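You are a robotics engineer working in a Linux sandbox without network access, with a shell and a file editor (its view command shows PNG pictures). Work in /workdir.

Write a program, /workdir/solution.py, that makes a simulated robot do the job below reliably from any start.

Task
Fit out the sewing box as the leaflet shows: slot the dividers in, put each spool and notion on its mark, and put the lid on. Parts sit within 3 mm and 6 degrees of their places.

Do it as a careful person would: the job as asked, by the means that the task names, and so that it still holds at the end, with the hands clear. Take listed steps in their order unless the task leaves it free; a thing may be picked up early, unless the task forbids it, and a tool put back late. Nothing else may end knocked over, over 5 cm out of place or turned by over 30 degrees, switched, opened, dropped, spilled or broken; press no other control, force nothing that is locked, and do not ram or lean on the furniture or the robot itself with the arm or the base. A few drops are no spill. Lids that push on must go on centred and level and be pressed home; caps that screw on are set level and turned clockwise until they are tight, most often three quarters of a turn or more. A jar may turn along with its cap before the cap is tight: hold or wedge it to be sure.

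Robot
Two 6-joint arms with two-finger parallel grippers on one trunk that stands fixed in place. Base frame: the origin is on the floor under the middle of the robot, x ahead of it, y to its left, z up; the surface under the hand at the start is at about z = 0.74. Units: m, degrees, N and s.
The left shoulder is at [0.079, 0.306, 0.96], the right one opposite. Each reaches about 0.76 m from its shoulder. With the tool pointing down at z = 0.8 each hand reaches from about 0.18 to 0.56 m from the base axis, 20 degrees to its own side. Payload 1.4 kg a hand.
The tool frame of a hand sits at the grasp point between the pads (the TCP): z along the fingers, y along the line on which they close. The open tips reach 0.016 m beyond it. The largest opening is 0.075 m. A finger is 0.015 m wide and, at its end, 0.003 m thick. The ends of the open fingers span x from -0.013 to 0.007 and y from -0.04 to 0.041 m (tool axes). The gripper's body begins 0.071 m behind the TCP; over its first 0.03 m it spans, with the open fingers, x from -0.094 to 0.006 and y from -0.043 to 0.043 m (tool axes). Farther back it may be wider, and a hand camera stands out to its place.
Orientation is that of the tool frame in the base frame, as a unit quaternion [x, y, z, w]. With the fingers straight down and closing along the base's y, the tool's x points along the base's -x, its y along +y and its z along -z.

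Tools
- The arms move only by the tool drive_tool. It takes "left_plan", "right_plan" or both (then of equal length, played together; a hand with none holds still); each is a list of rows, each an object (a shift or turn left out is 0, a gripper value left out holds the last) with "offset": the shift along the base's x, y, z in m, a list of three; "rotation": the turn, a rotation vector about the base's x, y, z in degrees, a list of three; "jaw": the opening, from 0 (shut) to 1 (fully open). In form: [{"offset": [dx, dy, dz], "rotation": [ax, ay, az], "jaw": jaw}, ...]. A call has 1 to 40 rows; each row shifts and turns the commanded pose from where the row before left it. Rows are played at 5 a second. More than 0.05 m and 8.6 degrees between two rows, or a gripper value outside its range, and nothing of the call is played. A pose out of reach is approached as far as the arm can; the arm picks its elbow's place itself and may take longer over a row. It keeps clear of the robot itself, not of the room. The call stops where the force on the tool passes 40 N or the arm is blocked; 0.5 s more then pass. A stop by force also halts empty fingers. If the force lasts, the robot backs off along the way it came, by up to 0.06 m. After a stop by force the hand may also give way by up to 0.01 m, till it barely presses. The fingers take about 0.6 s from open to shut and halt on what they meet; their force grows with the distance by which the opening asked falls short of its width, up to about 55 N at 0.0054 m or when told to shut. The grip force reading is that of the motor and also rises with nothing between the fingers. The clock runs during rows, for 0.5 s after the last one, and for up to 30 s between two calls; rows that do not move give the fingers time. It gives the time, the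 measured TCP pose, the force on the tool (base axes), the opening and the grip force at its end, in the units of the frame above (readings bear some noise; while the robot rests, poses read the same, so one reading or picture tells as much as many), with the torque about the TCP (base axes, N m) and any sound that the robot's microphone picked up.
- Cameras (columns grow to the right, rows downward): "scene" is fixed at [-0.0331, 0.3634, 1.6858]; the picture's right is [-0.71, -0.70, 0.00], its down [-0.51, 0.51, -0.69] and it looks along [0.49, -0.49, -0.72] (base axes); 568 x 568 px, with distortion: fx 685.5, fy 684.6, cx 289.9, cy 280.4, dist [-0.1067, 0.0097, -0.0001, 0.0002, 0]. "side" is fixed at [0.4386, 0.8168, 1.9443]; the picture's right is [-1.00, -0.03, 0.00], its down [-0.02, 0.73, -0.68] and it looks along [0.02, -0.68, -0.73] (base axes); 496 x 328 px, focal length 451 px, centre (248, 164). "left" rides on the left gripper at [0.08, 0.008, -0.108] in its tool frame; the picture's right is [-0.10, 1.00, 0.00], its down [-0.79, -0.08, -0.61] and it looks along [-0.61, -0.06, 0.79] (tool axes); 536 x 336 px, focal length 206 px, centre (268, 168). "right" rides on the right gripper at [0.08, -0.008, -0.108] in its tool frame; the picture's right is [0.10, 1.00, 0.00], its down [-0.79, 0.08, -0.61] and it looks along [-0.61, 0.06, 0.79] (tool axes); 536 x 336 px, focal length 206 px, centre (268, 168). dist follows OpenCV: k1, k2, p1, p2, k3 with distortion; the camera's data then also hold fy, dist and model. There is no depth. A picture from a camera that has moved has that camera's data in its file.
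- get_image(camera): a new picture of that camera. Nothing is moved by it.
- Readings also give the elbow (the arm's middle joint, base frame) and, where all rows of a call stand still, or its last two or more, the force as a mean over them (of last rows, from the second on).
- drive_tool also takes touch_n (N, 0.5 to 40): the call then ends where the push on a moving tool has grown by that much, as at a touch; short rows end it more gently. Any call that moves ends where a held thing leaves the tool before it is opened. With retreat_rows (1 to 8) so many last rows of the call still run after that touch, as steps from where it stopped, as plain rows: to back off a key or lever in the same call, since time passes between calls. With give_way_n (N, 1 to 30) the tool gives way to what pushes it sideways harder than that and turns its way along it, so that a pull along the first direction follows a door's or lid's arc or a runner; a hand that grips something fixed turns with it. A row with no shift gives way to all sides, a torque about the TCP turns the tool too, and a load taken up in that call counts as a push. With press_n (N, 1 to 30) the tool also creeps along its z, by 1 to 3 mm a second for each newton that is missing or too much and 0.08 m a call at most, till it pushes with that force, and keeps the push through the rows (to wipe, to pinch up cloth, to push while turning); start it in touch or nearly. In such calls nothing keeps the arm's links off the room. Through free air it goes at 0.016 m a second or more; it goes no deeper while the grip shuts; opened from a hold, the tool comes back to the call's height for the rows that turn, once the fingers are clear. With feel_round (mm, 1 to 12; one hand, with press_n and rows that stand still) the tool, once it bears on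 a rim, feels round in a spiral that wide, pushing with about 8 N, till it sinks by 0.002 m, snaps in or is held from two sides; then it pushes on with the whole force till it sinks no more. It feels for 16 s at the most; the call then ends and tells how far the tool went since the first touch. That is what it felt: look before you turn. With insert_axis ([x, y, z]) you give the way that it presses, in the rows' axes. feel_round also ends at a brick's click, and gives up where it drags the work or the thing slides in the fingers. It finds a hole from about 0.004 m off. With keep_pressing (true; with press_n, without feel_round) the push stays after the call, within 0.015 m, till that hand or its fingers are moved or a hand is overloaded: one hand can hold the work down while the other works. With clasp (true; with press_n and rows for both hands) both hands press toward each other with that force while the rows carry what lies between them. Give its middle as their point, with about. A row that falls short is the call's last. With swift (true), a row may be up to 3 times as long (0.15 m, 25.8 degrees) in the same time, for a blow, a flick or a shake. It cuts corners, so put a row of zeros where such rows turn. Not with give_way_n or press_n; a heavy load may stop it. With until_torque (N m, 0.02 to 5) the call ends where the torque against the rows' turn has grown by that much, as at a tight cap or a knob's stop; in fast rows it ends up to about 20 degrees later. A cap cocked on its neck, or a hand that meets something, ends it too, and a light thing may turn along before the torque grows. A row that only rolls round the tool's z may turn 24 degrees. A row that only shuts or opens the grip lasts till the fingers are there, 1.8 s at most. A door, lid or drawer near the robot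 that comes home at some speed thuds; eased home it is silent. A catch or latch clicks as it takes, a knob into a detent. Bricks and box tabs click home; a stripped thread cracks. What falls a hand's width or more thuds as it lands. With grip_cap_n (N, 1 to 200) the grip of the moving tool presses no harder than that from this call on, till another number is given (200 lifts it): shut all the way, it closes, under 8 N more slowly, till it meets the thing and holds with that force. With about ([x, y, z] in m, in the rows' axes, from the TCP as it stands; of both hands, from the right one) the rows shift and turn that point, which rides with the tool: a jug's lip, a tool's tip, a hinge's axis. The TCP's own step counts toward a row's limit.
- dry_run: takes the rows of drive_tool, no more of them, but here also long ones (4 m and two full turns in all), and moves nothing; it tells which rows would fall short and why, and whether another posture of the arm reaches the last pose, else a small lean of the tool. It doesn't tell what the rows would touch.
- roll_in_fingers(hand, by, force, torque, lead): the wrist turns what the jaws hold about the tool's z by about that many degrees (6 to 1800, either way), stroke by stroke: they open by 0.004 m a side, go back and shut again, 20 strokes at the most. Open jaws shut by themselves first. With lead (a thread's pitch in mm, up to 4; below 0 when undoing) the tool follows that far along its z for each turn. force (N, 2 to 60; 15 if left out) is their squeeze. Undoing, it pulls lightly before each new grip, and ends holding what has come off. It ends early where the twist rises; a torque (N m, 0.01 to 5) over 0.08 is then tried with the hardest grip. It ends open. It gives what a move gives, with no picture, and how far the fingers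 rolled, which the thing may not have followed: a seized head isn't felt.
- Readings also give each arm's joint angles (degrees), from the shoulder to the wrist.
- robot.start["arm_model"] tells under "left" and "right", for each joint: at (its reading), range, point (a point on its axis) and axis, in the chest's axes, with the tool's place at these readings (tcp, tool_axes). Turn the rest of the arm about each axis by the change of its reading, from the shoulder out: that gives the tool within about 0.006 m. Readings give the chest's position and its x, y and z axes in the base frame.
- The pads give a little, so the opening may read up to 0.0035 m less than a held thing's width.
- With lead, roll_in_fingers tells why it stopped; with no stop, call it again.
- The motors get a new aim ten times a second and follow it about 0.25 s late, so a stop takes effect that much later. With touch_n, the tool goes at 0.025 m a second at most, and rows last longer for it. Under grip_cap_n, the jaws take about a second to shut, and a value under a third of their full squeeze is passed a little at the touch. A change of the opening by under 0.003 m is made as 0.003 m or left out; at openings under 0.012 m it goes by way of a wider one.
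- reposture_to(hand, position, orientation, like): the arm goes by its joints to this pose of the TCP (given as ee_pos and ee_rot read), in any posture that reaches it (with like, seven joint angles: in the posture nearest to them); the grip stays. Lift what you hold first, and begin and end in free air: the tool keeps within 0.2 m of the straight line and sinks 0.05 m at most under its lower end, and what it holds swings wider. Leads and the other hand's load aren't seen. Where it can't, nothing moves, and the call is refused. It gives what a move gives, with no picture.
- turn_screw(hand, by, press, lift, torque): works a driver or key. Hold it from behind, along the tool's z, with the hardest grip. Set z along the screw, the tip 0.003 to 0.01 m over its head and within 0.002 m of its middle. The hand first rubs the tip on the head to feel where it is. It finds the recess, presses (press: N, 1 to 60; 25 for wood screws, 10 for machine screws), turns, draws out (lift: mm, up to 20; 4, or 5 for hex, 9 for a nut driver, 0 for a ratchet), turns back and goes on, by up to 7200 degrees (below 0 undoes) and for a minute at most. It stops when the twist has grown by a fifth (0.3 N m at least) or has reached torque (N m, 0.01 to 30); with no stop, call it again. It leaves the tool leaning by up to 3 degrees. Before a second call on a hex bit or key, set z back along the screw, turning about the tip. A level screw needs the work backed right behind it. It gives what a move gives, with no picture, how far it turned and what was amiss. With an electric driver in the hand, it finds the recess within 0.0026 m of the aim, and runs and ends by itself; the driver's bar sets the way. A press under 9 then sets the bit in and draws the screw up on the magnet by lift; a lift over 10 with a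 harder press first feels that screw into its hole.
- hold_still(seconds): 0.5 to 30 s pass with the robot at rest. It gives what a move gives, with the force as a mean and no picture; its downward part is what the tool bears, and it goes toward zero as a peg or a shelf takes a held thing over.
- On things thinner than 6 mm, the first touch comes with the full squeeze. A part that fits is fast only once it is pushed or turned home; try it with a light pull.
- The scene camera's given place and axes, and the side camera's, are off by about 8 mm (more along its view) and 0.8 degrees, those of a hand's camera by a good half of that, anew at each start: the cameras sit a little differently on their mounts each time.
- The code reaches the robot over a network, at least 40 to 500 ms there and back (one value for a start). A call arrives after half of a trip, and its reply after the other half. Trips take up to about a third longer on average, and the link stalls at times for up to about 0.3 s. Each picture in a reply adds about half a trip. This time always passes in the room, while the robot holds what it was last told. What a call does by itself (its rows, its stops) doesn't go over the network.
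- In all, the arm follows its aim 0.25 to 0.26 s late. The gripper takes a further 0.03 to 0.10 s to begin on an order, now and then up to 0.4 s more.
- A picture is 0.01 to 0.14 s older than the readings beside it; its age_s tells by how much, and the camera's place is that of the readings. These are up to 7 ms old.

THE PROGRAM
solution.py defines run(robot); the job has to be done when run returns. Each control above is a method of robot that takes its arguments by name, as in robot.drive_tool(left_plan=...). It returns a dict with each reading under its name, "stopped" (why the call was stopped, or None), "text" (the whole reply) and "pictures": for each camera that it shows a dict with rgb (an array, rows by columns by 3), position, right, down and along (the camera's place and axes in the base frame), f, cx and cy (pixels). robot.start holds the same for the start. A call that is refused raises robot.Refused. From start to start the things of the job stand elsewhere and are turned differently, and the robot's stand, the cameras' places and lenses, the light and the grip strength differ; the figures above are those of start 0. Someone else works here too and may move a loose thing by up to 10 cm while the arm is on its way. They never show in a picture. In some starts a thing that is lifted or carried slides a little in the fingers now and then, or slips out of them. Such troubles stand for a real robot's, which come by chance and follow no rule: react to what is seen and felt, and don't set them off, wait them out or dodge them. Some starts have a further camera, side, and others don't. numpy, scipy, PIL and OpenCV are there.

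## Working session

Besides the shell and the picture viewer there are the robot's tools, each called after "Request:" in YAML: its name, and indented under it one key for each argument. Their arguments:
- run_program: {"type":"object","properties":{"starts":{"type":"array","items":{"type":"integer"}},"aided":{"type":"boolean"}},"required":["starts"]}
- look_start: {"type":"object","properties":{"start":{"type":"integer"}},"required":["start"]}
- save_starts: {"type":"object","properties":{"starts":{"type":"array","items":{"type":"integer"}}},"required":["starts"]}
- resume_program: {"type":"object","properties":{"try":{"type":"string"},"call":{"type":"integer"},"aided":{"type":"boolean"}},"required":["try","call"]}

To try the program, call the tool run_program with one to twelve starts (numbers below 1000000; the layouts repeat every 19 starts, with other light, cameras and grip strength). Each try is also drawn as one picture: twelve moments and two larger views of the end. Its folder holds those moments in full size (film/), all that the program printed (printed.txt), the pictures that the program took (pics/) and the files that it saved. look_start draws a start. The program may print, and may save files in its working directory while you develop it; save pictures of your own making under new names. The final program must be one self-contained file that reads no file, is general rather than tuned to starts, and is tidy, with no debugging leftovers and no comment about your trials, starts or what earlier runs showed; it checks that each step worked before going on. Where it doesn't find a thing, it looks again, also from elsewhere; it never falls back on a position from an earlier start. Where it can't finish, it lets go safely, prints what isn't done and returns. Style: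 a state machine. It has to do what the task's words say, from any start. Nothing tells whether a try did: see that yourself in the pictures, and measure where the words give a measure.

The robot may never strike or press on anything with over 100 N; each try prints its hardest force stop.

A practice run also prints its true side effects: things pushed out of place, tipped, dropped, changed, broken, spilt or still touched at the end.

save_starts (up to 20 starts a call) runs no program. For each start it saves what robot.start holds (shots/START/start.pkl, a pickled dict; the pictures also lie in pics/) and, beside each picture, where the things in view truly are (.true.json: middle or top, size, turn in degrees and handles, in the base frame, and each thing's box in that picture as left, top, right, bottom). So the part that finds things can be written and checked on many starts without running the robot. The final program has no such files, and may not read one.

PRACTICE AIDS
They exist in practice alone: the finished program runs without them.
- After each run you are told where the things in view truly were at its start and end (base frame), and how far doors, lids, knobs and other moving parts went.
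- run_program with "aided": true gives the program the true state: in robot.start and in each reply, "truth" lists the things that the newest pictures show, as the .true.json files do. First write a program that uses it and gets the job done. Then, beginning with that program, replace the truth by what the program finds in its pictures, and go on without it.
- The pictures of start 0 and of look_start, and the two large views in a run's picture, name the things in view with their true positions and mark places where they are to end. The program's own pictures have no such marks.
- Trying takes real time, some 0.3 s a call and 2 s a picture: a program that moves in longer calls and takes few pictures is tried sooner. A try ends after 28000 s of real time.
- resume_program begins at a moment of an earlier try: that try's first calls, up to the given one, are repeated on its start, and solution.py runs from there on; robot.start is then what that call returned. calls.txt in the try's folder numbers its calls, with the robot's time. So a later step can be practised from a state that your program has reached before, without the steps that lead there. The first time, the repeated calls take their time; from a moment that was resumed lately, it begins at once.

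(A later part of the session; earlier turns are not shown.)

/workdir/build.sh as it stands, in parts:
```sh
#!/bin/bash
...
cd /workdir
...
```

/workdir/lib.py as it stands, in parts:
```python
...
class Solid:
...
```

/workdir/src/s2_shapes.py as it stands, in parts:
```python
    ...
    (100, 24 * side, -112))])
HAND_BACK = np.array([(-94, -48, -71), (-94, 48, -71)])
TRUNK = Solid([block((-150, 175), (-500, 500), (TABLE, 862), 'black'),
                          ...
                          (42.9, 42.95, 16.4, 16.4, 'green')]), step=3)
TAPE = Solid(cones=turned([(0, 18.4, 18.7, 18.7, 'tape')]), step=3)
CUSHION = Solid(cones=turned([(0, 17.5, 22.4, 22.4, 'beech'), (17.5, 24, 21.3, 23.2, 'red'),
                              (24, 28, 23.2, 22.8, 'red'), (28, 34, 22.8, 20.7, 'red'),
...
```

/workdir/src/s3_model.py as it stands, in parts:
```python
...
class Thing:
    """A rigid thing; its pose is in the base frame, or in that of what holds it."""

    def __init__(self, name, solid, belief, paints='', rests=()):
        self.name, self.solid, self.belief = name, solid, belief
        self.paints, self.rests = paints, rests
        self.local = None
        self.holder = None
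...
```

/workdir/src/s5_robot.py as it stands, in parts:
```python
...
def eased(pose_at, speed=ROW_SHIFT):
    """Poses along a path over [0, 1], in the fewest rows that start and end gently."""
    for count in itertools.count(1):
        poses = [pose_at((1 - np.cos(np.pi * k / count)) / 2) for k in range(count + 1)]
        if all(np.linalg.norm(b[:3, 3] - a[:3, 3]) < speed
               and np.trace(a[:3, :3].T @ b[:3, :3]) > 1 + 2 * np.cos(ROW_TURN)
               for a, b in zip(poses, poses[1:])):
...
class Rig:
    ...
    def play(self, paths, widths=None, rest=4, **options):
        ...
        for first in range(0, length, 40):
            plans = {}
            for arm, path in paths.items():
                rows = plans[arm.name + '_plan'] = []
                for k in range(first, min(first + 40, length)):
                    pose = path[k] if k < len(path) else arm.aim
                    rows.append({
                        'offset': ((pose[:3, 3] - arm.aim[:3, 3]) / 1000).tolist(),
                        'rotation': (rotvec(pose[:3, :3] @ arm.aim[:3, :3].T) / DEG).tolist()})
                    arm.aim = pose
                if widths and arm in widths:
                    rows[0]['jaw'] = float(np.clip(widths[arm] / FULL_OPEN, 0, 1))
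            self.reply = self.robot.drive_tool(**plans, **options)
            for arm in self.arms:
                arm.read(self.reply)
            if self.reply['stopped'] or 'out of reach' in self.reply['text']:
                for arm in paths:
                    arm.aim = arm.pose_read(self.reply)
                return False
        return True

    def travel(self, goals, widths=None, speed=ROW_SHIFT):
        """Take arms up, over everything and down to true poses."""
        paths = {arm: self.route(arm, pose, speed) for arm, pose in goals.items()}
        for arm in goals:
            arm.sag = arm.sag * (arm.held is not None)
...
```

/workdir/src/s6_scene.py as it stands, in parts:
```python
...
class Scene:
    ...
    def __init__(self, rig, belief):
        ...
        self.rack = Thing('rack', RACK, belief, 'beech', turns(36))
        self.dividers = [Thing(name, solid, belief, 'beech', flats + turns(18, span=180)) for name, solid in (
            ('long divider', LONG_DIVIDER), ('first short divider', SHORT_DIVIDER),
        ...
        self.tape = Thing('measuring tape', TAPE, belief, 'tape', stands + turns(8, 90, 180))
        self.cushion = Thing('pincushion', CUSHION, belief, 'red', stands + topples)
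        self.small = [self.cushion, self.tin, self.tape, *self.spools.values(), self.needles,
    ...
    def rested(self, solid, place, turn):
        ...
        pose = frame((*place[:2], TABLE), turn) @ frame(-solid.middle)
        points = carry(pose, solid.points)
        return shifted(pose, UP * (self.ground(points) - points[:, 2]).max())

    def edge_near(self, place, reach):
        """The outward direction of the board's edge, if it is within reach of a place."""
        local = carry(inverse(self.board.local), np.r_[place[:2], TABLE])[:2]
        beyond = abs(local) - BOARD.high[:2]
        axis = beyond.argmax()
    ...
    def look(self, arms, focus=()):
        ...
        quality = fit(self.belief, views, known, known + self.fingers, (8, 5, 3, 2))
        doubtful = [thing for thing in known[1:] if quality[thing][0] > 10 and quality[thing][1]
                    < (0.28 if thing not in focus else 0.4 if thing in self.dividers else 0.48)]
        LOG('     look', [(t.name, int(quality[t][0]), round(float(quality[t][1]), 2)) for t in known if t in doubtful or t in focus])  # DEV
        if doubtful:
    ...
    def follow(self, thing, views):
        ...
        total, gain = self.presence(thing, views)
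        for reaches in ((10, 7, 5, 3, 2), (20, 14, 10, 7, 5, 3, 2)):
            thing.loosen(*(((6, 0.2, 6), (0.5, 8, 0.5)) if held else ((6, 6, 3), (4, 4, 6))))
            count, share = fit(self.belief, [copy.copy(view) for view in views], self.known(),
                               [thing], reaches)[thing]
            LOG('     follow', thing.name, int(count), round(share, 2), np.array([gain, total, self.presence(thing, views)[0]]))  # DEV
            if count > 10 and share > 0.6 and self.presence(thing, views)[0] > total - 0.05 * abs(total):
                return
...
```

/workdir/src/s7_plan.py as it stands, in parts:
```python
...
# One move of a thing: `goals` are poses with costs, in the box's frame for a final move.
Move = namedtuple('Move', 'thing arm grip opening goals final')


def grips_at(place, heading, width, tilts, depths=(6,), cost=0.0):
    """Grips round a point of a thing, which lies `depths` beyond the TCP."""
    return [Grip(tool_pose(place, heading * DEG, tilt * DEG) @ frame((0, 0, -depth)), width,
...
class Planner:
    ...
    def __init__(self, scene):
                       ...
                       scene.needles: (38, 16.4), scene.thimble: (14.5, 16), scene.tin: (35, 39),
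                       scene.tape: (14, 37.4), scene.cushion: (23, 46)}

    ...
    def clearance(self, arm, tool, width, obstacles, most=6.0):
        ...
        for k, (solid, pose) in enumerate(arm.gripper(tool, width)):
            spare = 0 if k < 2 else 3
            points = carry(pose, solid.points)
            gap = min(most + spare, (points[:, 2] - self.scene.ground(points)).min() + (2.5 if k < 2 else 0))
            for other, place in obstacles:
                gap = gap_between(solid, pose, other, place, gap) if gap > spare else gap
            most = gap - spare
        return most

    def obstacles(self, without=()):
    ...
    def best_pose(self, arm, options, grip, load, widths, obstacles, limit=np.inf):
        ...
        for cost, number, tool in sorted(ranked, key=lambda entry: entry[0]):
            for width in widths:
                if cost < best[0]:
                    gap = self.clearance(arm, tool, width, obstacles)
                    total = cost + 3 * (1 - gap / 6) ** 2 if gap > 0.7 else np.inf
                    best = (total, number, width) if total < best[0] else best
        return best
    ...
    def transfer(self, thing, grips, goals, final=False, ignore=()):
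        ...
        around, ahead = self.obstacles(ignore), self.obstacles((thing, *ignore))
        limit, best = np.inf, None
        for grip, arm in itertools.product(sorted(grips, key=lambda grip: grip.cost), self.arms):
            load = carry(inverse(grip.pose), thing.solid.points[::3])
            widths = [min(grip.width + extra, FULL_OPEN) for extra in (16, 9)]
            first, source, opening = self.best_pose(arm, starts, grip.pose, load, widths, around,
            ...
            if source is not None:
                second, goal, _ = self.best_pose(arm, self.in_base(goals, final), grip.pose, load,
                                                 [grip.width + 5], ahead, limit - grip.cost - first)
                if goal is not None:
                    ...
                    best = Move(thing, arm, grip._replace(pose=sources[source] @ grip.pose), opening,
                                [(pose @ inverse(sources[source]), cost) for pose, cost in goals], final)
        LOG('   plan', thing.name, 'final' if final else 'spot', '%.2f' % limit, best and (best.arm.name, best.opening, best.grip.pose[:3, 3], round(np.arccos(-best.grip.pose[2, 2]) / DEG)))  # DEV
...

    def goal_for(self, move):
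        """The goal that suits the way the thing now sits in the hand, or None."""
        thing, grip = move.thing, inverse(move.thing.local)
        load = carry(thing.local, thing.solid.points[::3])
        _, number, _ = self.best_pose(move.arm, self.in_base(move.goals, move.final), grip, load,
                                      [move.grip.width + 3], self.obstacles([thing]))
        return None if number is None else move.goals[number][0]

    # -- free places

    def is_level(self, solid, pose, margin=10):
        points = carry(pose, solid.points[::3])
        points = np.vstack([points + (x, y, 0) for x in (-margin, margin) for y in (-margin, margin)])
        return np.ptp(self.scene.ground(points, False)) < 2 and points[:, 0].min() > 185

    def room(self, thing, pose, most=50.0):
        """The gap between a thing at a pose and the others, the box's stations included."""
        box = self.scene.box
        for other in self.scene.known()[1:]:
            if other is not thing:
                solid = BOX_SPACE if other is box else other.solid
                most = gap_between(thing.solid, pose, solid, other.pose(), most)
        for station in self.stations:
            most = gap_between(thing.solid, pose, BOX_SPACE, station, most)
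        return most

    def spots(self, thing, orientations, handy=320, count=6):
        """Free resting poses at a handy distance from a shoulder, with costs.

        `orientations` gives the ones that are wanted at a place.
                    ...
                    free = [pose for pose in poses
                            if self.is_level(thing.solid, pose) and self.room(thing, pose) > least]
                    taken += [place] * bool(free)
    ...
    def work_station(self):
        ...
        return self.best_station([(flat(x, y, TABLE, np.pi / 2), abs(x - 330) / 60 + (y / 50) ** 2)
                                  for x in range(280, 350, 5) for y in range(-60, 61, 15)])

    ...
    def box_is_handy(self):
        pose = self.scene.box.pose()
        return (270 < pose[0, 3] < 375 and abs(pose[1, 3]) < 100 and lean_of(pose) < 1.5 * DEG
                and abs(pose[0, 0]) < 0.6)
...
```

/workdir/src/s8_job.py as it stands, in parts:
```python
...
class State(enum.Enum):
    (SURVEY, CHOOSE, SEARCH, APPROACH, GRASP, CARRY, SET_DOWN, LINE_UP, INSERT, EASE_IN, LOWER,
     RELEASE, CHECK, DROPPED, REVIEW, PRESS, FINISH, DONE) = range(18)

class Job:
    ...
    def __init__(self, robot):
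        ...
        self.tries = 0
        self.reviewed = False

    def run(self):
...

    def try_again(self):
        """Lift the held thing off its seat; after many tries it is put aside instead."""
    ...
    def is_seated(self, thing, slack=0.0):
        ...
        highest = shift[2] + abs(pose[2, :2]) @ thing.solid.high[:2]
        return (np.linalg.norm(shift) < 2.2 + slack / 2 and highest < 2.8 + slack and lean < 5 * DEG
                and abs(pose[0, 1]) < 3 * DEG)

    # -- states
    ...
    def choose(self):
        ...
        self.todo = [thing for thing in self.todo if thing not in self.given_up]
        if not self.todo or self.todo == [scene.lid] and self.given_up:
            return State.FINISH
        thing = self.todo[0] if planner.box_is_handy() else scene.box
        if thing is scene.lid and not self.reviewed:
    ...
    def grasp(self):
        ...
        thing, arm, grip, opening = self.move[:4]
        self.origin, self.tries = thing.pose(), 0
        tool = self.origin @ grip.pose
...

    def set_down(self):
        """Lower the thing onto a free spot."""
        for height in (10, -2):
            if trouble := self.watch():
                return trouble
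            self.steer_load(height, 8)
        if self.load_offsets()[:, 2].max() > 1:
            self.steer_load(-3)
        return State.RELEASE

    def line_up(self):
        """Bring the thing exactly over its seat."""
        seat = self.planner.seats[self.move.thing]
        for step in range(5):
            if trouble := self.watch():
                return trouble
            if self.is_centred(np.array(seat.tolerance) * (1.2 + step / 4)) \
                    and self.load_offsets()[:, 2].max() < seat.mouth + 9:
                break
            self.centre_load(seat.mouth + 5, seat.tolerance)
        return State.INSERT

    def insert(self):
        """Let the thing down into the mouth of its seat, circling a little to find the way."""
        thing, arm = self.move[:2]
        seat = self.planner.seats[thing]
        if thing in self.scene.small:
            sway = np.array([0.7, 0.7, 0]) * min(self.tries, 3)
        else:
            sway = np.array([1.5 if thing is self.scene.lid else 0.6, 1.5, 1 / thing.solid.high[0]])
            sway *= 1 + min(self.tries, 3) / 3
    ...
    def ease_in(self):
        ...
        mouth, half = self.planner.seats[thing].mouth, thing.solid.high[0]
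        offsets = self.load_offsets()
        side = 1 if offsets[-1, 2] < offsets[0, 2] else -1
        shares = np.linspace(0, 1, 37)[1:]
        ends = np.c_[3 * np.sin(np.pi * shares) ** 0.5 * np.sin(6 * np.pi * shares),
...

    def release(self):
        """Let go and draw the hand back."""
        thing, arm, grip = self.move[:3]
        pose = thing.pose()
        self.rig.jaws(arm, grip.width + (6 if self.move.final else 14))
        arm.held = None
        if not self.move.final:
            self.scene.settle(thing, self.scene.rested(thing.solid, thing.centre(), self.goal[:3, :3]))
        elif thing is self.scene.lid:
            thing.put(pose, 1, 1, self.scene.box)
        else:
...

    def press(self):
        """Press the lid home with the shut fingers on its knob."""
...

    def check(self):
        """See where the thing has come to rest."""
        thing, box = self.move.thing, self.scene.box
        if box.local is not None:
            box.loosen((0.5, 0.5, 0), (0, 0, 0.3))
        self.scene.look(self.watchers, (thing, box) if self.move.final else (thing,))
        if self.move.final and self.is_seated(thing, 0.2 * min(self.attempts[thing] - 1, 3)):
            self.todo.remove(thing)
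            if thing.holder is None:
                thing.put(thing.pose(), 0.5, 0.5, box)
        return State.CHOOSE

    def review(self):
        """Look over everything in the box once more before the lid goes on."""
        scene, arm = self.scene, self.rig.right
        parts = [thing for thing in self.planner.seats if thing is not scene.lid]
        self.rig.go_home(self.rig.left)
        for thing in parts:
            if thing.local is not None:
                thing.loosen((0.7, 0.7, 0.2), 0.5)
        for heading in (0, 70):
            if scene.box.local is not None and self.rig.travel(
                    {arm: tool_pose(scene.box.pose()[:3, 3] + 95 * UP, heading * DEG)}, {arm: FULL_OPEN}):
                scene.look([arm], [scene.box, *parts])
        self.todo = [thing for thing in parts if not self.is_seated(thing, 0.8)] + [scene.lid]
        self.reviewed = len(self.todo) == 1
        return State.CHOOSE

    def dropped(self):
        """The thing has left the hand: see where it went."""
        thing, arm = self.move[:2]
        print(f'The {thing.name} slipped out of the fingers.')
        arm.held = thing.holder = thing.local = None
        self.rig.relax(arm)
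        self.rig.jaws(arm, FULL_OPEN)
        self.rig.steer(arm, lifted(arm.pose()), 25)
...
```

```bash
cd /workdir; export OMP_NUM_THREADS=1 OPENBLAS_NUM_THREADS=1; python calls.py 017_start15 148 162; python calls.py 017_start15 172 184; echo; grep -E "plan.*divider" runs/017_start15/log.txt runs/017_start13/log.txt runs/016_start3/log.txt | cut -c1-150; python show.py 017_start15 v/a.png 3 1.0 - n151 n154 n160 n175 n177 n183
```

```text
148 t316 l 4 [622.   97.6 786.5] h2 t37 w13.3 F[ 1.  -0.3  0.6]  
149 t318 l 6 [621.9  98.1 786.7] h2 t38 w3.2 F[-0.1 -0.9  0. ] {'grip_cap_n': 200} 
150 t321 l 9 [622.9  97.5 815.7] h2 t37 w3.2 F[-0.2 -0.3 -0.3]  
151 t322 l 5 [624.8  97.7 849.2] h2 t37 w3.2 F[-0.3 -0.6 -0.3]  
152 pic left
153 t329 l 27 [424.7 210.9 818.3] h-91 t38 w3.2 F[-0.9  0.5  0. ]  
154 pic left
155 t333 l 11 [421.6 213.6 780.3] h-91 t37 w3.2 F[ 0.7 -0.9  0.7]  
156 pic left
157 t335 l 5 [422.4 211.8 770.1] h-91 t37 w3.2 F[0.5 0.2 0.7]  
158 t337 l 4 [422.9 211.9 770.3] h-91 t37 w18.3 F[-0.3  0.3  0.9] {'grip_cap_n': 200} 
159 t340 l 10 [422.1 211.1 789.9] h-91 t37 w18.3 F[ 0.3 -1.  -0.6]  
160 t342 l 7 [420.7 210.3 819.5] h-91 t37 w18.3 F[0.5 0.3 0. ]  
161 t344 l 4 [422.5 210.9 821.6] h-91 t37 w74.8 F[-0.3 -0.3  0.2] {'grip_cap_n': 200} 
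172 t371 l 5 [612.7 140.5 847.8] h2 t30 w2.9 F[-0.2  0.7  0.1]  
173 pic left
174 t378 l 26 [426.4 216.7 815.5] h-91 t29 w2.9 F[ 0.7 -0.6  0.9]  
175 pic left
176 t381 l 10 [420.6 220.2 779.4] h-91 t29 w2.9 F[ 0.2 -0.2  0.3]  
177 pic left
178 t384 l 5 [421.3 220.6 774.2] h-91 t29 w2.9 F[-1.5  0.9  4.7]  
179 t385 l 4 [421.5 220.5 774. ] h-91 t29 w2.9 F[-2.4 -0.1  4.7]  
180 t387 l 4 [421.  219.7 774.6] h-91 t29 w18.0 F[-0.7 -0.5  0.9] {'grip_cap_n': 200} 
181 t390 l 10 [423.  219.4 791.9] h-91 t29 w18.0 F[ 1.3 -0.2 -0.5]  
182 t392 l 7 [422.  220.1 819.8] h-91 t29 w18.0 F[ 0.7 -0.7 -1. ]  
183 t394 l 4 [423.1 220.2 820.8] h-91 t29 w74.5 F[-0.2 -0.3  0.2] {'grip_cap_n': 200} 

runs/017_start15/log.txt:   plan long divider final 1.24 ('left', 20, array([-57.8,   0. ,  29.3]), 28)
runs/017_start15/log.txt:   plan first short divider final inf None
runs/017_start15/log.txt:   plan first short divider spot 3.06 ('left', 13, array([-18.5,   0. ,  28.9]), 36)
runs/017_start15/log.txt:   plan first short divider final inf None
runs/017_start15/log.txt:   plan first short divider spot inf None
runs/017_start15/log.txt:   plan first short divider final inf None
runs/017_start15/log.txt:   plan first short divider spot inf None
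runs/017_start15/log.txt:   plan first short divider final inf None
runs/017_start15/log.txt:   plan first short divider spot inf None
runs/017_start15/log.txt:   plan first short divider final inf None
runs/017_start15/log.txt:   plan first short divider spot inf None
runs/017_start15/log.txt:   plan first short divider final inf None
runs/017_start15/log.txt:   plan first short divider spot inf None
runs/017_start15/log.txt:   plan first short divider final inf None
runs/017_start15/log.txt:   plan first short divider spot inf None
runs/017_start15/log.txt:   plan second short divider final inf None
runs/017_start15/log.txt:   plan second short divider spot 2.96 ('left', 13, array([-28.8,   0. ,  29.3]), 28)
runs/017_start15/log.txt:   plan second short divider final 0.43 ('left', 20, array([25.2,  0. , 29.9]), 8)
runs/017_start15/log.txt:   plan second short divider final inf None
runs/017_start15/log.txt:   plan second short divider spot inf None
runs/017_start15/log.txt:   plan second short divider final inf None
runs/017_start15/log.txt:   plan second short divider spot inf None
runs/017_start15/log.txt:   plan second short divider final inf None
runs/017_start15/log.txt:   plan second short divider spot inf None
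runs/017_start15/log.txt:   plan second short divider final inf None
runs/017_start15/log.txt:   plan second short divider spot inf None
runs/017_start15/log.txt:   plan second short divider final inf None
runs/017_start15/log.txt:   plan second short divider spot inf None
runs/017_start15/log.txt:   plan second short divider final inf None
runs/017_start15/log.txt:   plan second short divider spot inf None
runs/017_start13/log.txt:   plan long divider final 1.36 ('right', 20, array([-58.5,   0. ,  28.9]), 36)
runs/017_start13/log.txt:   plan first short divider final inf None
runs/017_start13/log.txt:   plan first short divider spot 3.32 ('right', 13, array([-30.2,   0. ,  28.3]), 44)
runs/017_start13/log.txt:   plan first short divider final 0.37 ('left', 20, array([-25.2,   0. ,  29.9]), 8)
runs/017_start13/log.txt:   plan second short divider final inf None
runs/017_start13/log.txt:   plan second short divider spot 3.19 ('left', 13, array([-37.5,   0. ,  28.9]), 36)
runs/017_start13/log.txt:   plan second short divider final 0.29 ('left', 20, array([25.2,  0. , 29.9]), 8)
runs/016_start3/log.txt:   plan long divider final 1.37 ('right', 20, array([-58.5,   0. ,  28.9]), 36)
runs/016_start3/log.txt:   plan first short divider final inf None
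runs/016_start3/log.txt:   plan first short divider spot 3.22 ('left', 13, array([-30.2,   0. ,  28.3]), 44)
runs/016_start3/log.txt:   plan first short divider final 0.25 ('left', 20, array([25.2,  0. , 29.9]), 8)
runs/016_start3/log.txt:   plan second short divider final inf None
runs/016_start3/log.txt:   plan second short divider spot 2.96 ('left', 13, array([-19.2,   0. ,  28.3]), 44)
runs/016_start3/log.txt:   plan second short divider final 0.24 ('left', 20, array([25.2,  0. , 29.9]), 8)
```

View /workdir/v/a.png

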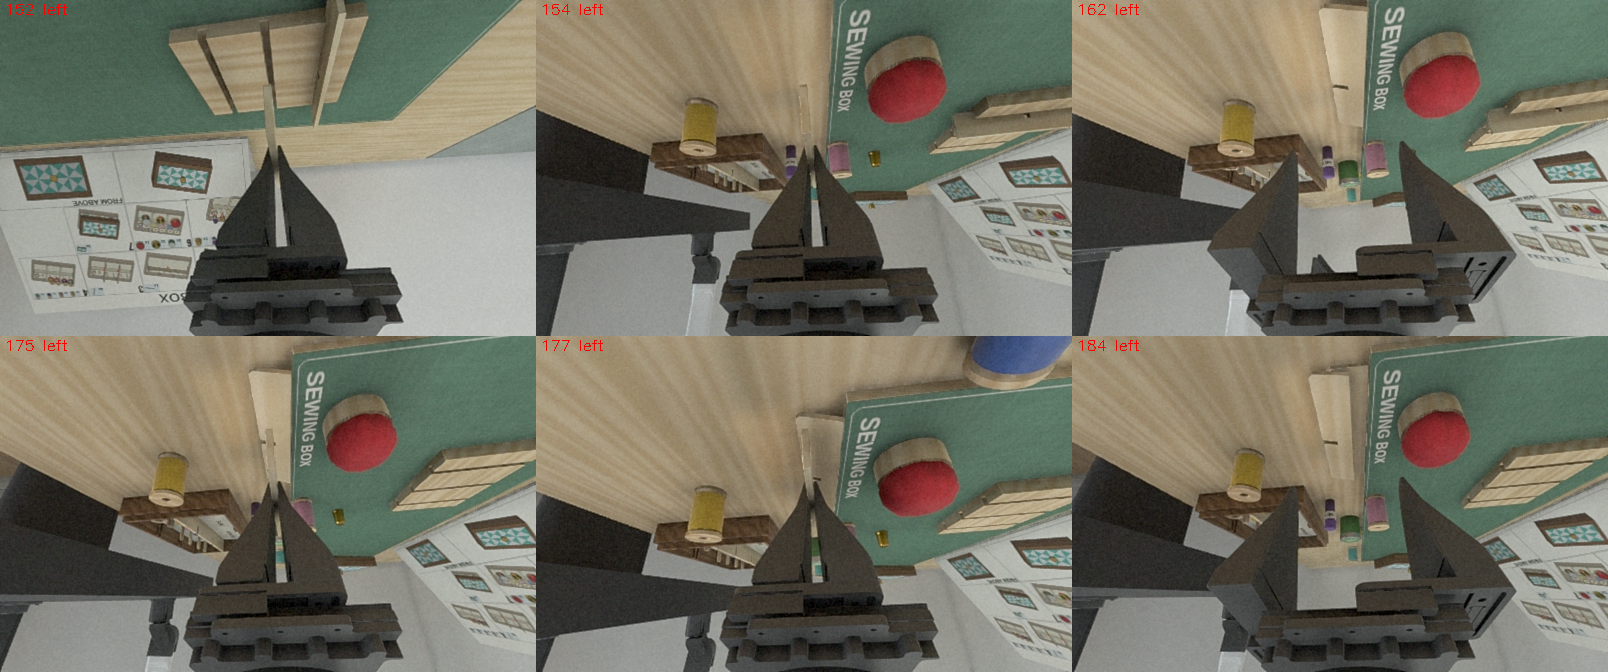

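```bash
cd /workdir; cp -r src old/src_draft4; cat > /tmp/e1.py <<'E'
import sys; sys.path.insert(0,'/workdir')
from sub import *
# shapes
sub('s2_shapes.py',"(0, 18.4, 18.7, 18.7, 'tape')","(0, 19, 19, 19, 'tape')")
span('s2_shapes.py',"CUSHION = ","\n\n","""CUSHION = Solid(cones=turned([(0, 17.5, 22.4, 22.4, 'beech'), (17.5, 24, 21.7, 23.7, 'red'),
                              (24, 28, 23.7, 23.3, 'red'), (28, 34, 23.3, 21.2, 'red'),
                              (34, 39, 21.2, 16.7, 'red'), (39, 42, 16.7, 4, 'red')]), step=3)""")
sub('s2_shapes.py',"HAND_BACK = np.array([(-94, -48, -71), (-94, 48, -71)])","HAND_ENDS = np.array([(-94, -48, -71), (-94, 48, -71), (100, 0, -108)])")
sub('s7_plan.py',"HAND_BACK","HAND_ENDS")
sub('s7_plan.py',"scene.tape: (14, 37.4)","scene.tape: (14, 38)")
# moving
sub('s5_robot.py','''    for count in itertools.count(1):
        poses''','''    turn = ROW_TURN * min(speed / 12, 1)
    for count in itertools.count(1):
        poses''')
sub('s5_robot.py',"1 + 2 * np.cos(ROW_TURN)","1 + 2 * np.cos(turn)")
sub('s5_robot.py','''            plans = {}
''','''            plans, aims = {}, {arm: arm.aim for arm in paths}
''')
sub('s5_robot.py','''                    pose = path[k] if k < len(path) else arm.aim
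                    rows.append({
                        'offset': ((pose[:3, 3] - arm.aim[:3, 3]) / 1000).tolist(),
                        'rotation': (rotvec(pose[:3, :3] @ arm.aim[:3, :3].T) / DEG).tolist()})
                    arm.aim = pose
''','''                    last = aims[arm]
                    aims[arm] = pose = path[k] if k < len(path) else last
                    rows.append({'offset': ((pose[:3, 3] - last[:3, 3]) / 1000).tolist(),
                                 'rotation': (rotvec(pose[:3, :3] @ last[:3, :3].T) / DEG).tolist()})
''')
span('s5_robot.py',"            self.reply = self.robot.drive_tool","        return True\n\n    def travel",'''            try:
                reply = self.robot.drive_tool(**plans, **options)
            except self.robot.Refused:
                return False
            self.reply = reply  # DEV
            stopped = reply['stopped'] or 'out of reach' in reply['text']
            for arm in self.arms:
                arm.read(reply)
            for arm in paths:
                arm.aim = arm.pose_read(reply) if stopped else aims[arm]
            if stopped:
                return False
''')
# seeing
sub('s3_model.py','''    def __init__(self, name, solid, belief, paints='', rests=()):
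        self.name, self.solid, self.belief = name, solid, belief
        self.paints, self.rests = paints, rests
''','''    def __init__(self, name, solid, belief, paints='', rests=(), crisp=0.48):
        self.name, self.solid, self.belief = name, solid, belief
        self.paints, self.rests, self.crisp = paints, rests, crisp
''')
sub('s3_model.py','''    """A rigid thing; its pose is in the base frame, or in that of what holds it."""
''','''    """A rigid thing; its pose is in the base frame, or in that of what holds it.

    It is sought by its `paints`, in the orientations `rests`, and is taken to
    be in place while at least the share `crisp` of its edges shows.
    """
''')
sub('s6_scene.py',"flats + turns(18, span=180)) for","flats + turns(18, span=180), 0.4) for")
sub('s6_scene.py',"'red', stands + topples)","'red', stands + topples, 0.36)")
sub('s6_scene.py','''        doubtful = [thing for thing in known[1:] if quality[thing][0] > 10 and quality[thing][1]
                    < (0.28 if thing not in focus else 0.4 if thing in self.dividers else 0.48)]
''','''        doubtful = [thing for thing in known[1:] if quality[thing][0] > 10
                    and quality[thing][1] < (thing.crisp if thing in focus else 0.28)]
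''')
sub('s6_scene.py','''        for reaches in ((10, 7, 5, 3, 2), (20, 14, 10, 7, 5, 3, 2)):
            thing.loosen(*(((6, 0.2, 6), (0.5, 8, 0.5)) if held else ((6, 6, 3), (4, 4, 6))))
''','''        slid, tipped, slipped = ((6, 6, 0.1), (0.1, 0.1, 6)), ((6, 6, 3), (4, 4, 6)), ((6, 0.2, 6), (0.5, 8, 0.5))
        for doubt, reaches in itertools.product([slipped] if held else [slid, tipped],
                                                ((10, 7, 5, 3, 2), (20, 14, 10, 7, 5, 3, 2))):
            thing.loosen(*doubt)
''')
sub('s6_scene.py',"if count > 10 and share > 0.6 and","if count > 10 and share > thing.crisp + 0.14 and")
# planning
sub('s7_plan.py','''            spare = 0 if k < 2 else 3
            points = carry(pose, solid.points)
            gap = min(most + spare, (points[:, 2] - self.scene.ground(points)).min() + (2.5 if k < 2 else 0))
            for other, place in obstacles:
                gap = gap_between(solid, pose, other, place, gap) if gap > spare else gap
            most = gap - spare
        return most
''','''            points = carry(pose, solid.points)
            most = min(most, (points[:, 2] - self.scene.ground(points)).min() - GROUND_SPARES[k])
            for other, place in obstacles:
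                if most > 0:
                    most = gap_between(solid, pose, other, place, most + SPARES[k]) - SPARES[k]
        return most
''')
sub('s7_plan.py','''goals final')
''','''goals final')
# What is kept free beyond the models of the fingertips, the knuckles, the hand and its camera.
SPARES, GROUND_SPARES = (0, 0, 3, 3, 8, 6), (-2.5, -2.5, 3, 3, 4, 4)
GUARD_OPENING = 10.0
''')
sub('s7_plan.py','''            for width in widths:
                if cost < best[0]:
                    gap = self.clearance(arm, tool, width, obstacles)
                    total = cost + 3 * (1 - gap / 6) ** 2 if gap > 0.7 else np.inf
''','''            for width, extra in zip(widths, (0, 0, 2)):
                if cost + extra < best[0]:
                    gap = self.clearance(arm, tool, width, obstacles)
                    total = cost + extra + 3 * (1 - gap / 6) ** 2 if gap > 0.7 else np.inf
''')
sub('s7_plan.py',"for extra in (16, 9)]","for extra in (16, 9, 5)]")
sub('s7_plan.py','''    def goal_for(self, move):
        """The goal that suits the way the thing now sits in the hand, or None."""
        thing, grip = move.thing, inverse(move.thing.local)
        load = carry(thing.local, thing.solid.points[::3])
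        _, number, _ = self.best_pose(move.arm, self.in_base(move.goals, move.final), grip, load,
                                      [move.grip.width + 3], self.obstacles([thing]))
        return None if number is None else move.goals[number][0]
''','''    def goal_for(self, move):
        """The goal that is still free and suits the way the thing sits in the hand, or None."""
        thing, grip = move.thing, inverse(move.thing.local)
        load = carry(thing.local, thing.solid.points[::3])
        goals = [goal for goal in move.goals if move.final or self.is_free(thing, goal[0])]
        _, number, _ = self.best_pose(move.arm, self.in_base(goals, move.final), grip, load,
                                      [move.grip.width + 3], self.obstacles([thing]))
        return None if number is None else goals[number][0]

    def regrip(self, thing, arm):
        """The Move to its seat for a divider that stands between the fingers, or None."""
        limit, best, around = np.inf, None, self.obstacles([thing])
        for grip, spin in itertools.product(self.grips(thing), spins(2)):
            grip = grip._replace(pose=spin @ grip.pose)
            if grip.pose[1, 1] * thing.local[1, 1] > 0:
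                load, cost = carry(inverse(grip.pose), thing.solid.points[::3]), grip.cost
                for options in ([(thing.pose(), 0.0)], self.in_base(self.seat_goals(thing), True)):
                    cost += self.best_pose(arm, options, grip.pose, load, [GUARD_OPENING], around)[0]
                if cost < limit:
                    limit, best = cost, Move(thing, arm, grip, GUARD_OPENING, self.seat_goals(thing), True)
        LOG('   plan regrip', '%.2f' % limit, best and (best.grip.pose[:3, 3], round(np.arccos(-best.grip.pose[2, 2]) / DEG)))  # DEV
        return best
''')
span('s7_plan.py',"    def room(","    def spots(",'''    def room(self, thing, pose, most=50.0):
        """The gap between a thing at a pose and the others."""
        for other in self.scene.known()[1:]:
            if other is not thing:
                solid = BOX_SPACE if other is self.scene.box else other.solid
                most = gap_between(thing.solid, pose, solid, other.pose(), most)
        return most

    def is_free(self, thing, pose, least=5.0):
        """Whether a thing has room at a pose, outside the places that are kept for the box."""
        return self.room(thing, pose, least) >= least and (thing is self.scene.box or all(
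            gap_between(thing.solid, pose, BOX_SPACE, station, least) >= least for station in self.stations))

''')
sub('s7_plan.py',"self.room(thing, pose) > least]","self.is_free(thing, pose, least)]")
sub('s7_plan.py',"for x in range(280, 350, 5) for y","for x in range(300, 355, 5) for y")
sub('s7_plan.py',"(270 < pose[0, 3] < 375","(288 < pose[0, 3] < 375")
# job
sub('s8_job.py',"CARRY, SET_DOWN, LINE_UP, INSERT, EASE_IN, LOWER,\n     RELEASE, CHECK, DROPPED, REVIEW, PRESS, FINISH, DONE) = range(18)","CARRY, SET_DOWN, REGRIP, LINE_UP, INSERT, EASE_IN,\n     LOWER, RELEASE, CHECK, DROPPED, REVIEW, PRESS, FINISH, DONE) = range(19)")
span('s8_job.py',"    def set_down(","    def line_up(",'''    def set_down(self):
        """Lower the thing onto a free spot until it bears on it."""
        thing, arm = self.move[:2]
        for height in (10, -2):
            if trouble := self.watch():
                return trouble
            if self.goal is not self.origin and not self.planner.is_free(thing, self.goal):
                return State.CARRY
            hanging = arm.force[2]
            self.steer_load(height, 8)
        for height in (-3.5, -5):
            if arm.force[2] < hanging + 1.2:
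                self.steer_load(height)
        LOG('   set down', self.load_offsets()[[0, -1]].ravel(), arm.force, hanging)  # DEV
        return State.REGRIP if thing in self.scene.dividers else State.RELEASE

    def regrip(self):
        """Take a new grip on a standing divider, between fingers that keep it from toppling."""
        thing, arm = self.move[:2]
        self.attempts[thing] += 1
        move = self.planner.regrip(thing, arm) if self.attempts[thing] < MOST_MOVES else None
        if move is None or thing is not self.todo[0] or not self.planner.box_is_handy():
            return State.RELEASE
        self.steer_load(0)
        self.let_go(move.opening)
        self.move = move
        self.rig.steer(arm, thing.pose() @ move.grip.pose, 4)
        return State.GRASP

''')
span('s8_job.py',"    def release(","    def press(",'''    def release(self):
        """Let go and draw the hand back."""
        arm, grip = self.move[1:3]
        self.let_go(grip.width + (6 if self.move.final else 14))
        self.rig.steer(arm, raised(arm.pose(), 20), 5)
        self.rig.steer(arm, raised(arm.pose(), 30))
        self.rig.jaws(arm, FULL_OPEN)
        return State.CHECK

''')
sub('s8_job.py','''    def try_again(self):''','''    def let_go(self, width):
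        """Open the hand, and take the thing to rest where it was held."""
        thing, arm = self.move[:2]
        scene, pose, goal = self.scene, thing.pose(), self.goal_pose()
        self.rig.jaws(arm, width)
        arm.held = None
        if not self.move.final:
            turn = about(2, yaw_of(pose @ inverse(goal))) @ goal[:3, :3]
            scene.settle(thing, scene.rested(thing.solid, carry(pose, thing.solid.middle), turn))
        elif thing is scene.lid:
            thing.put(pose, (1, 1, 2), 1, scene.box)
        else:
            shift = carry(pose, thing.solid.middle) - carry(goal, thing.solid.middle)
            lean = 0.4 if thing in (scene.tin, scene.tape, scene.cushion) else 1.5
            thing.put(shifted(goal, shift * (1, 1, 0)), (1, 1, 0.3), (lean, lean, 1), scene.box)

    def ground_load(self):
        """A thing that bears on the floor is as far along the line of sight as the floor is."""
        thing, arm = self.move[:2]
        sight = thing.centre() - (arm.pose() @ arm.mount)[:3, 3]
        step = -sight / sight[2] * self.load_offsets()[:, 2].mean()
        thing.local = inverse(arm.pose()) @ shifted(thing.pose(), step)

    def try_again(self):''')
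sub('s8_job.py','''            offsets = self.load_offsets()
            height = offsets[:, 2].mean()
            if height > 6''','''            if thing is self.scene.cushion and arm.force[2] > 1.7 and self.load_offsets()[0, 2] < 5:
                self.ground_load()
            offsets = self.load_offsets()
            height = offsets[:, 2].mean()
            if height > 6''')
span('s8_job.py',"    def press(","    def review(",'''    def check(self):
        """See where the thing has come to rest."""
        thing, scene = self.move.thing, self.scene
        if scene.box.local is not None:
            scene.box.loosen((0.5, 0.5, 0), (0, 0, 0.3))
        open_box = self.move.final and thing is not scene.lid
        scene.look(self.watchers, (thing, scene.box) if open_box else (thing,))
        if self.move.final and self.is_seated(thing, 0.2 * min(self.attempts[thing] - 1, 3)):
            self.todo.remove(thing)
            if thing.holder is None:
                thing.put(thing.pose(), 0.5, 0.5, scene.box)
        elif self.move.final and thing is scene.lid and not self.pressed and self.is_seated(thing, 3.5):
            return State.PRESS
        return State.CHOOSE

    def press(self):
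        """Press home a lid that stands proud, with the shut fingers on its knob."""
        lid, arm = self.move[:2]
        self.pressed = True
        tool = self.planner.pressing_pose(arm, lid)
        self.rig.go_home(self.rig.other(arm))
        if tool is not None and self.rig.travel({arm: raised(tool, 15)}, {arm: 0}):
            for _ in range(2):
                self.rig.steer(arm, raised(tool, 3), 6)
            push = [raised(arm.aim, -depth) for depth in range(2, 72, 2)]
            self.rig.play({arm: push}, rest=0, touch_n=PRESS_FORCE)
            LOG('   pressed', arm.pose()[:3, 3] - tool[:3, 3], arm.force)  # DEV
            self.rig.relax(arm)
            self.rig.steer(arm, raised(tool, 40))
        self.rig.jaws(arm, FULL_OPEN)
        self.call_watcher(arm.pose())
        self.scene.box.loosen((4, 4, 0), (0, 0, 2))
        lid.loosen((0.5, 0.5, 2), (1, 1, 0.5))
        return State.CHECK

''')
sub('s8_job.py',"        self.reviewed = False\n","        self.reviewed = self.pressed = False\n")
sub('s8_job.py',"self.origin, self.tries = thing.pose(), 0","self.origin, self.tries, self.pressed = thing.pose(), 0, False")
sub('s8_job.py','''        return (np.linalg.norm(shift) < 2.2 + slack / 2 and highest < 2.8 + slack and lean < 5 * DEG
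                and abs(pose[0, 1]) < 3 * DEG)
''','''        # The slots and the lip guide what is down in them, so the height tells the most.
        aside = 4 if thing is self.scene.lid else 2.5
        return (np.linalg.norm(shift[:2]) < aside + slack / 2 and shift[2] < 2.2 + slack and highest < 3.2 + slack
                and lean < 5 * DEG and abs(pose[0, 1]) < 3 * DEG)
''')
sub('s8_job.py','''        if not self.todo or self.todo == [scene.lid] and self.given_up:
            return State.FINISH
''','''        if not self.todo or self.todo == [scene.lid] and not all(
                self.is_seated(thing, 4) for thing in self.given_up):
            return State.FINISH
''')
sub('s8_job.py','''        self.todo = [thing for thing in parts if not self.is_seated(thing, 0.8)] + [scene.lid]
        self.reviewed = len(self.todo) == 1
''','''        amiss = [thing for thing in parts if not self.is_seated(thing, 0.8)]
        self.given_up = [thing for thing in self.given_up if thing in amiss]
        self.todo = [thing for thing in amiss if thing not in self.given_up] + [scene.lid]
        self.reviewed = len(self.todo) == 1
''')
E
python /tmp/e1.py && ./build.sh && export OMP_NUM_THREADS=1 OPENBLAS_NUM_THREADS=1 && cat t_plan.py
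```

```text
from ds import *
import sys,pickle,os,json,glob
def truth(i):
    T={}
    for f in glob.glob(f'shots/{i}/pics/*.true.json'):
        for t in json.load(open(f))['things']: T[t['name'],tuple(t['centre'])]=t
    return list(T.values())
def scene_of(i,seed=0):
    class R: start=rp.start(i)
    job=Job(R); sc=job.scene; by={KEY[k]:None for k in KEY}; rng=np.random.default_rng(i+seed)
    if seed:
        for a in job.rig.arms: C=sc.belief.cov[a.slot,a.slot]; a.correct(rng.multivariate_normal(np.zeros(len(C)),C))
    m=dict(box=sc.box,long=sc.dividers[0],thimble=sc.thimble,needles=sc.needles,cushion=sc.cushion,tape=sc.tape,tin=sc.tin,lid=sc.lid,board=sc.board,**sc.spools)
    T=truth(i); T.sort(key=lambda t:t['name']!='green project board')
    for t in T:
        k=KEY.get(t['name']); c=1000*np.array(t['centre'])
        if k=='board': sc.board.local=flat(c[0],c[1],TABLE)
        elif k=='long':
            sc.rack.local=flat(c[0],c[1]+42,748); sc.rack.solid=RACK
            for d,(_,y) in zip(sc.dividers,RACK_ROWS): d.holder=sc.rack; d.local=frame((0,y,4))
        elif k in m:
            R_=about(2,t['yaw']*DEG)@about(1,(t['tilt'] or 0)*DEG)
            if k in('box','lid'): m[k].local=flat(c[0],c[1],round(t['foot_top_z'][0]*1000),t['yaw']*DEG)
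            else: m[k].local=frame(c,R_)@frame(-m[k].solid.middle)
    return job
ht=lambda T:'(%.0f,%.0f h%.0f t%.0f)'%(*T[:2,3],np.arctan2(-T[0,1],T[1,1])/DEG,np.arcsin(np.clip(-T[2,0],-1,1))/DEG)
def play(job,full):
    P=job.planner; sc=job.scene; t0=time.time(); out=[]; todo=list(P.seats); n=0
    while todo and n<45:
        if P.box_is_handy(): th=todo[0]
        else: th=sc.box
        if th.local is None: out.append('missing '+th.name); todo.pop(0); continue
        S.LOG.rec=S._Rec; m=P.move_for(th); n+=1
        if m is None:
            out.append('NONE '+th.name)
            if th is sc.box: break
            todo.pop(0); continue
        x=m.thing; tool=x.pose()@m.grip.pose; x.holder=m.arm; x.local=inverse(m.grip.pose); g=P.goal_for(m); x.holder=None; x.local=sc.box.pose()@g if m.final else g; T=x.local@m.grip.pose
        costs=[[w for w in l.split() if '.' in w or w=='inf'][0] for l in S.LOG.lines]; S.LOG.lines.clear()
        if full or not m.final and (x is not sc.box or len(costs)>2) or min(map(float,costs))>2: out.append(f"{x.name[:9]} {m.arm.name[0]} {ht(tool)+ht(T) if full or x is sc.lid else ''}{'F' if m.final else ''}{','.join(c[:3] for c in costs)}")
        if m.final: todo.pop(0); x.put(x.local,1,1,sc.box)
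    return n,'%.0fs'%(time.time()-t0),('\n   ' if full else ' | ').join(out)
if __name__=='__main__':
    for i in sys.argv[1:]:
        if i!='-v': print(i,*play(scene_of(int(i),1),'-v' in sys.argv),flush=True)
```

```bash
cd /workdir; export OMP_NUM_THREADS=1 OPENBLAS_NUM_THREADS=1; python - <<'E'
from sub import *
sub('/workdir/t_plan.py',"        costs=[[","""        if x in sc.dividers and not m.final:
            pose=x.local; x.holder=m.arm; x.local=inverse(m.grip.pose); m.arm.pose=lambda j=None,T=T,o=m.arm.pose: T if j is None else o(j); m2=P.regrip(x,m.arm); del m.arm.pose; x.holder=None; x.local=pose
            if m2: m=m2; x.holder=m.arm; x.local=inverse(m.grip.pose); g=P.goal_for(m); x.holder=None; x.local=sc.box.pose()@g
            else: out.append('NOREGRIP')
        costs=[[""")
E
(timeout 570 python t_plan.py 0 2 4 6 8 10 12 14 16 18 > /tmp/p0.txt 2>&1 &  timeout 570 python t_plan.py 1 3 5 7 9 11 13 15 17 > /tmp/p1.txt 2>&1; wait); cat /tmp/p0.txt /tmp/p1.txt | cut -c1-600
```

```text
0 16 5s box r inf,inf,1.5 | blue spoo r 1.9
2 14 3s first sho l F2.1
4 16 5s yellow sp r 0.9,0.1 | second sh l F4.4,2.1 | blue spoo l 1.4
6 18 6s yellow sp r 3.6,0.2 | box r 3.6,3.6,0.3 | blue spoo l 1.6 | teal spoo l 1.7
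8 21 9s pink spoo l 3.1,0.1 | yellow sp r 3.1,0.4 | box r 3.1,3.1,0.6 | measuring r 3.3,0.7 | teal spoo l 3.3,0.7 | needle ca r 3.3,0.4 | NOREGRIP | first sho l inf,2.0,inf | second sh l F3.8,2.1
10 16 3s measuring l 1.3,0.7 | blue spoo l 1.3,0.6 | first sho l F2.0
12 17 4s pin tin l 1.0,0.4 | thimble r 1.0,0.6 | pink spoo l 2.7
14 18 4s pincushio l 1.1,0.1 | yellow sp l 1.1,0.6 | pink spoo l 1.1,0.5 | thimble r 1.1,0.3 | first sho l F2.7 | second sh l F2.2
16 18 7s needle ca l 1.5,4.6,1.9 | needle ca l 2.3 | pin tin r inf,0.6 | pin tin r 1.1
18 17 6s teal spoo r inf,0.2 | box r inf,inf,1.2 | yellow sp l 2.9
1 18 8s pin tin r 2.5,0.4 | measuring l 2.5,0.4 | pink spoo l 2.5,0.4 | box r 2.5,2.5,0.8
3 18 4s teal spoo r 2.9,0.3 | box r 2.9,2.9,0.9 | yellow sp l 2.5 | pink spoo l 1.7
5 17 6s pink spoo l 1.0,0.3 | needle ca r 1.0,0.5 | NOREGRIP | first sho l inf,1.8,inf
7 15 5s pink spoo r 1.3,0.5
9 17 4s pin tin r 1.2,0.3 | measuring l 1.2,0.3 | blue spoo l 1.2,0.5 | first sho l F2.1
11 17 7s blue spoo r inf,0.5 | measuring r inf,0.4 | box r inf,inf,1.0 | box r 2.3,2.3
13 16 6s teal spoo l 1.6,1.8 | yellow sp l 1.5 | lid r (591,-580 h-75 t51)(332,-4 h120 t51)F2.0
15 18 7s yellow sp l inf,0.4 | needle ca l inf,0.3 | box r inf,inf,1.0 | blue spoo l 1.4
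17 17 6s measuring r 1.1,0.4 | pink spoo l 1.1,1.8 | second sh l F2.5 | teal spoo r 2.4 | lid r (641,-568 h-62 t51)(333,-3 h135 t51)F3.5,2.1
```

```bash
cd /workdir; export OMP_NUM_THREADS=1 OPENBLAS_NUM_THREADS=1; python - <<'E'
from sub import *
sub('s7_plan.py','''        limit, best = np.inf, None
        for grip, arm in itertools.product(sorted(grips''','''        ends = dict.fromkeys(self.arms, goals)
        if thing in self.scene.dividers and not final:
            ends = {arm: [(pose, cost + min(arm.strain(pose @ UPRIGHT_GRIP), 3)) for pose, cost in goals]
                    for arm in self.arms}
        limit, best = np.inf, None
        for grip, arm in itertools.product(sorted(grips''')
sub('s7_plan.py',"self.best_pose(arm, self.in_base(goals, final), grip.pose, load,\n","self.best_pose(arm, self.in_base(ends[arm], final), grip.pose, load,\n")
sub('s7_plan.py',"for pose, cost in goals], final)","for pose, cost in ends[arm]], final)")
sub('s7_plan.py',"GUARD_OPENING = 10.0\n","GUARD_OPENING = 10.0\nUPRIGHT_GRIP = tool_pose((26, 0, 30), 0, 8 * DEG)\n")
E
./build.sh; (timeout 570 python t_plan.py 0 2 4 6 8 10 12 14 16 18 > /tmp/p0.txt 2>&1 &  timeout 570 python t_plan.py 1 3 5 7 9 11 13 15 17 > /tmp/p1.txt 2>&1; wait); cat /tmp/p0.txt /tmp/p1.txt | grep -E "NO|sho|Err" | cut -c1-300; python t_plan.py -v 8 | cut -c1-120
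```

```text
2 14 3s first sho l F2.1
10 16 4s measuring l 1.3,0.7 | blue spoo l 1.3,0.6 | first sho l F2.0
14 18 4s pincushio l 1.1,0.1 | yellow sp l 1.1,0.6 | pink spoo l 1.1,0.5 | thimble r 1.1,0.3 | first sho l F2.7 | second sh l F2.2
9 17 4s pin tin r 1.2,0.3 | measuring l 1.2,0.3 | blue spoo l 1.2,0.5 | first sho l F2.1
8 20 10s pink spoo l (301,118 h-41 t10)(304,181 h-30 t10)3.1,0.1
   yellow sp r (475,-100 h26 t10)(344,-201 h30 t10)3.1,0.4
   box r (519,-81 h90 t28)(469,-81 h90 t28)3.1,3.1,0.6
   measuring r (410,-149 h27 t-0)(325,-420 h-30 t-0)3.3,0.7
   teal spoo l (423,-50 h-42 t20)(363,220 h-0 t20)3.3,0.7
   needle ca r (402,-92 h25 t10)(364,-260 h-0 t10)3.3,0.4
   box r (469,-79 h90 t8)(241,-1 h90 t8)0.9,0.9
   long divi l (531,110 h-0 t18)(310,57 h-90 t18)F1.0
   first sho l (552,152 h-0 t18)(425,76 h-90 t18)Finf,2.3,0.3
   second sh l (619,194 h-0 t28)(341,-36 h-0 t28)F3.8,2.2
   yellow sp r (344,-200 h15 t10)(344,-17 h75 t10)F0.0
   pink spoo l (304,181 h-30 t10)(344,17 h-90 t10)F0.1
   blue spoo l (470,174 h-16 t10)(344,56 h-90 t10)F0.1
   teal spoo l (364,220 h-15 t10)(344,89 h-90 t10)F0.1
   needle ca r (364,-260 h-0 t10)(343,-88 h60 t10)F0.0
   thimble l (423,248 h-11 t10)(344,-55 h-90 t10)F0.7
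   pin tin r (438,-229 h6 t-0)(276,-71 h30 t-0)F0.0
   measuring r (323,-419 h-30 t10)(276,-2 h90 t10)F0.6
   pincushio l (489,340 h5 t14)(276,71 h-0 t-0)F0.7
   lid r (495,-384 h-26 t8)(310,-1 h60 t8)F0.3
```

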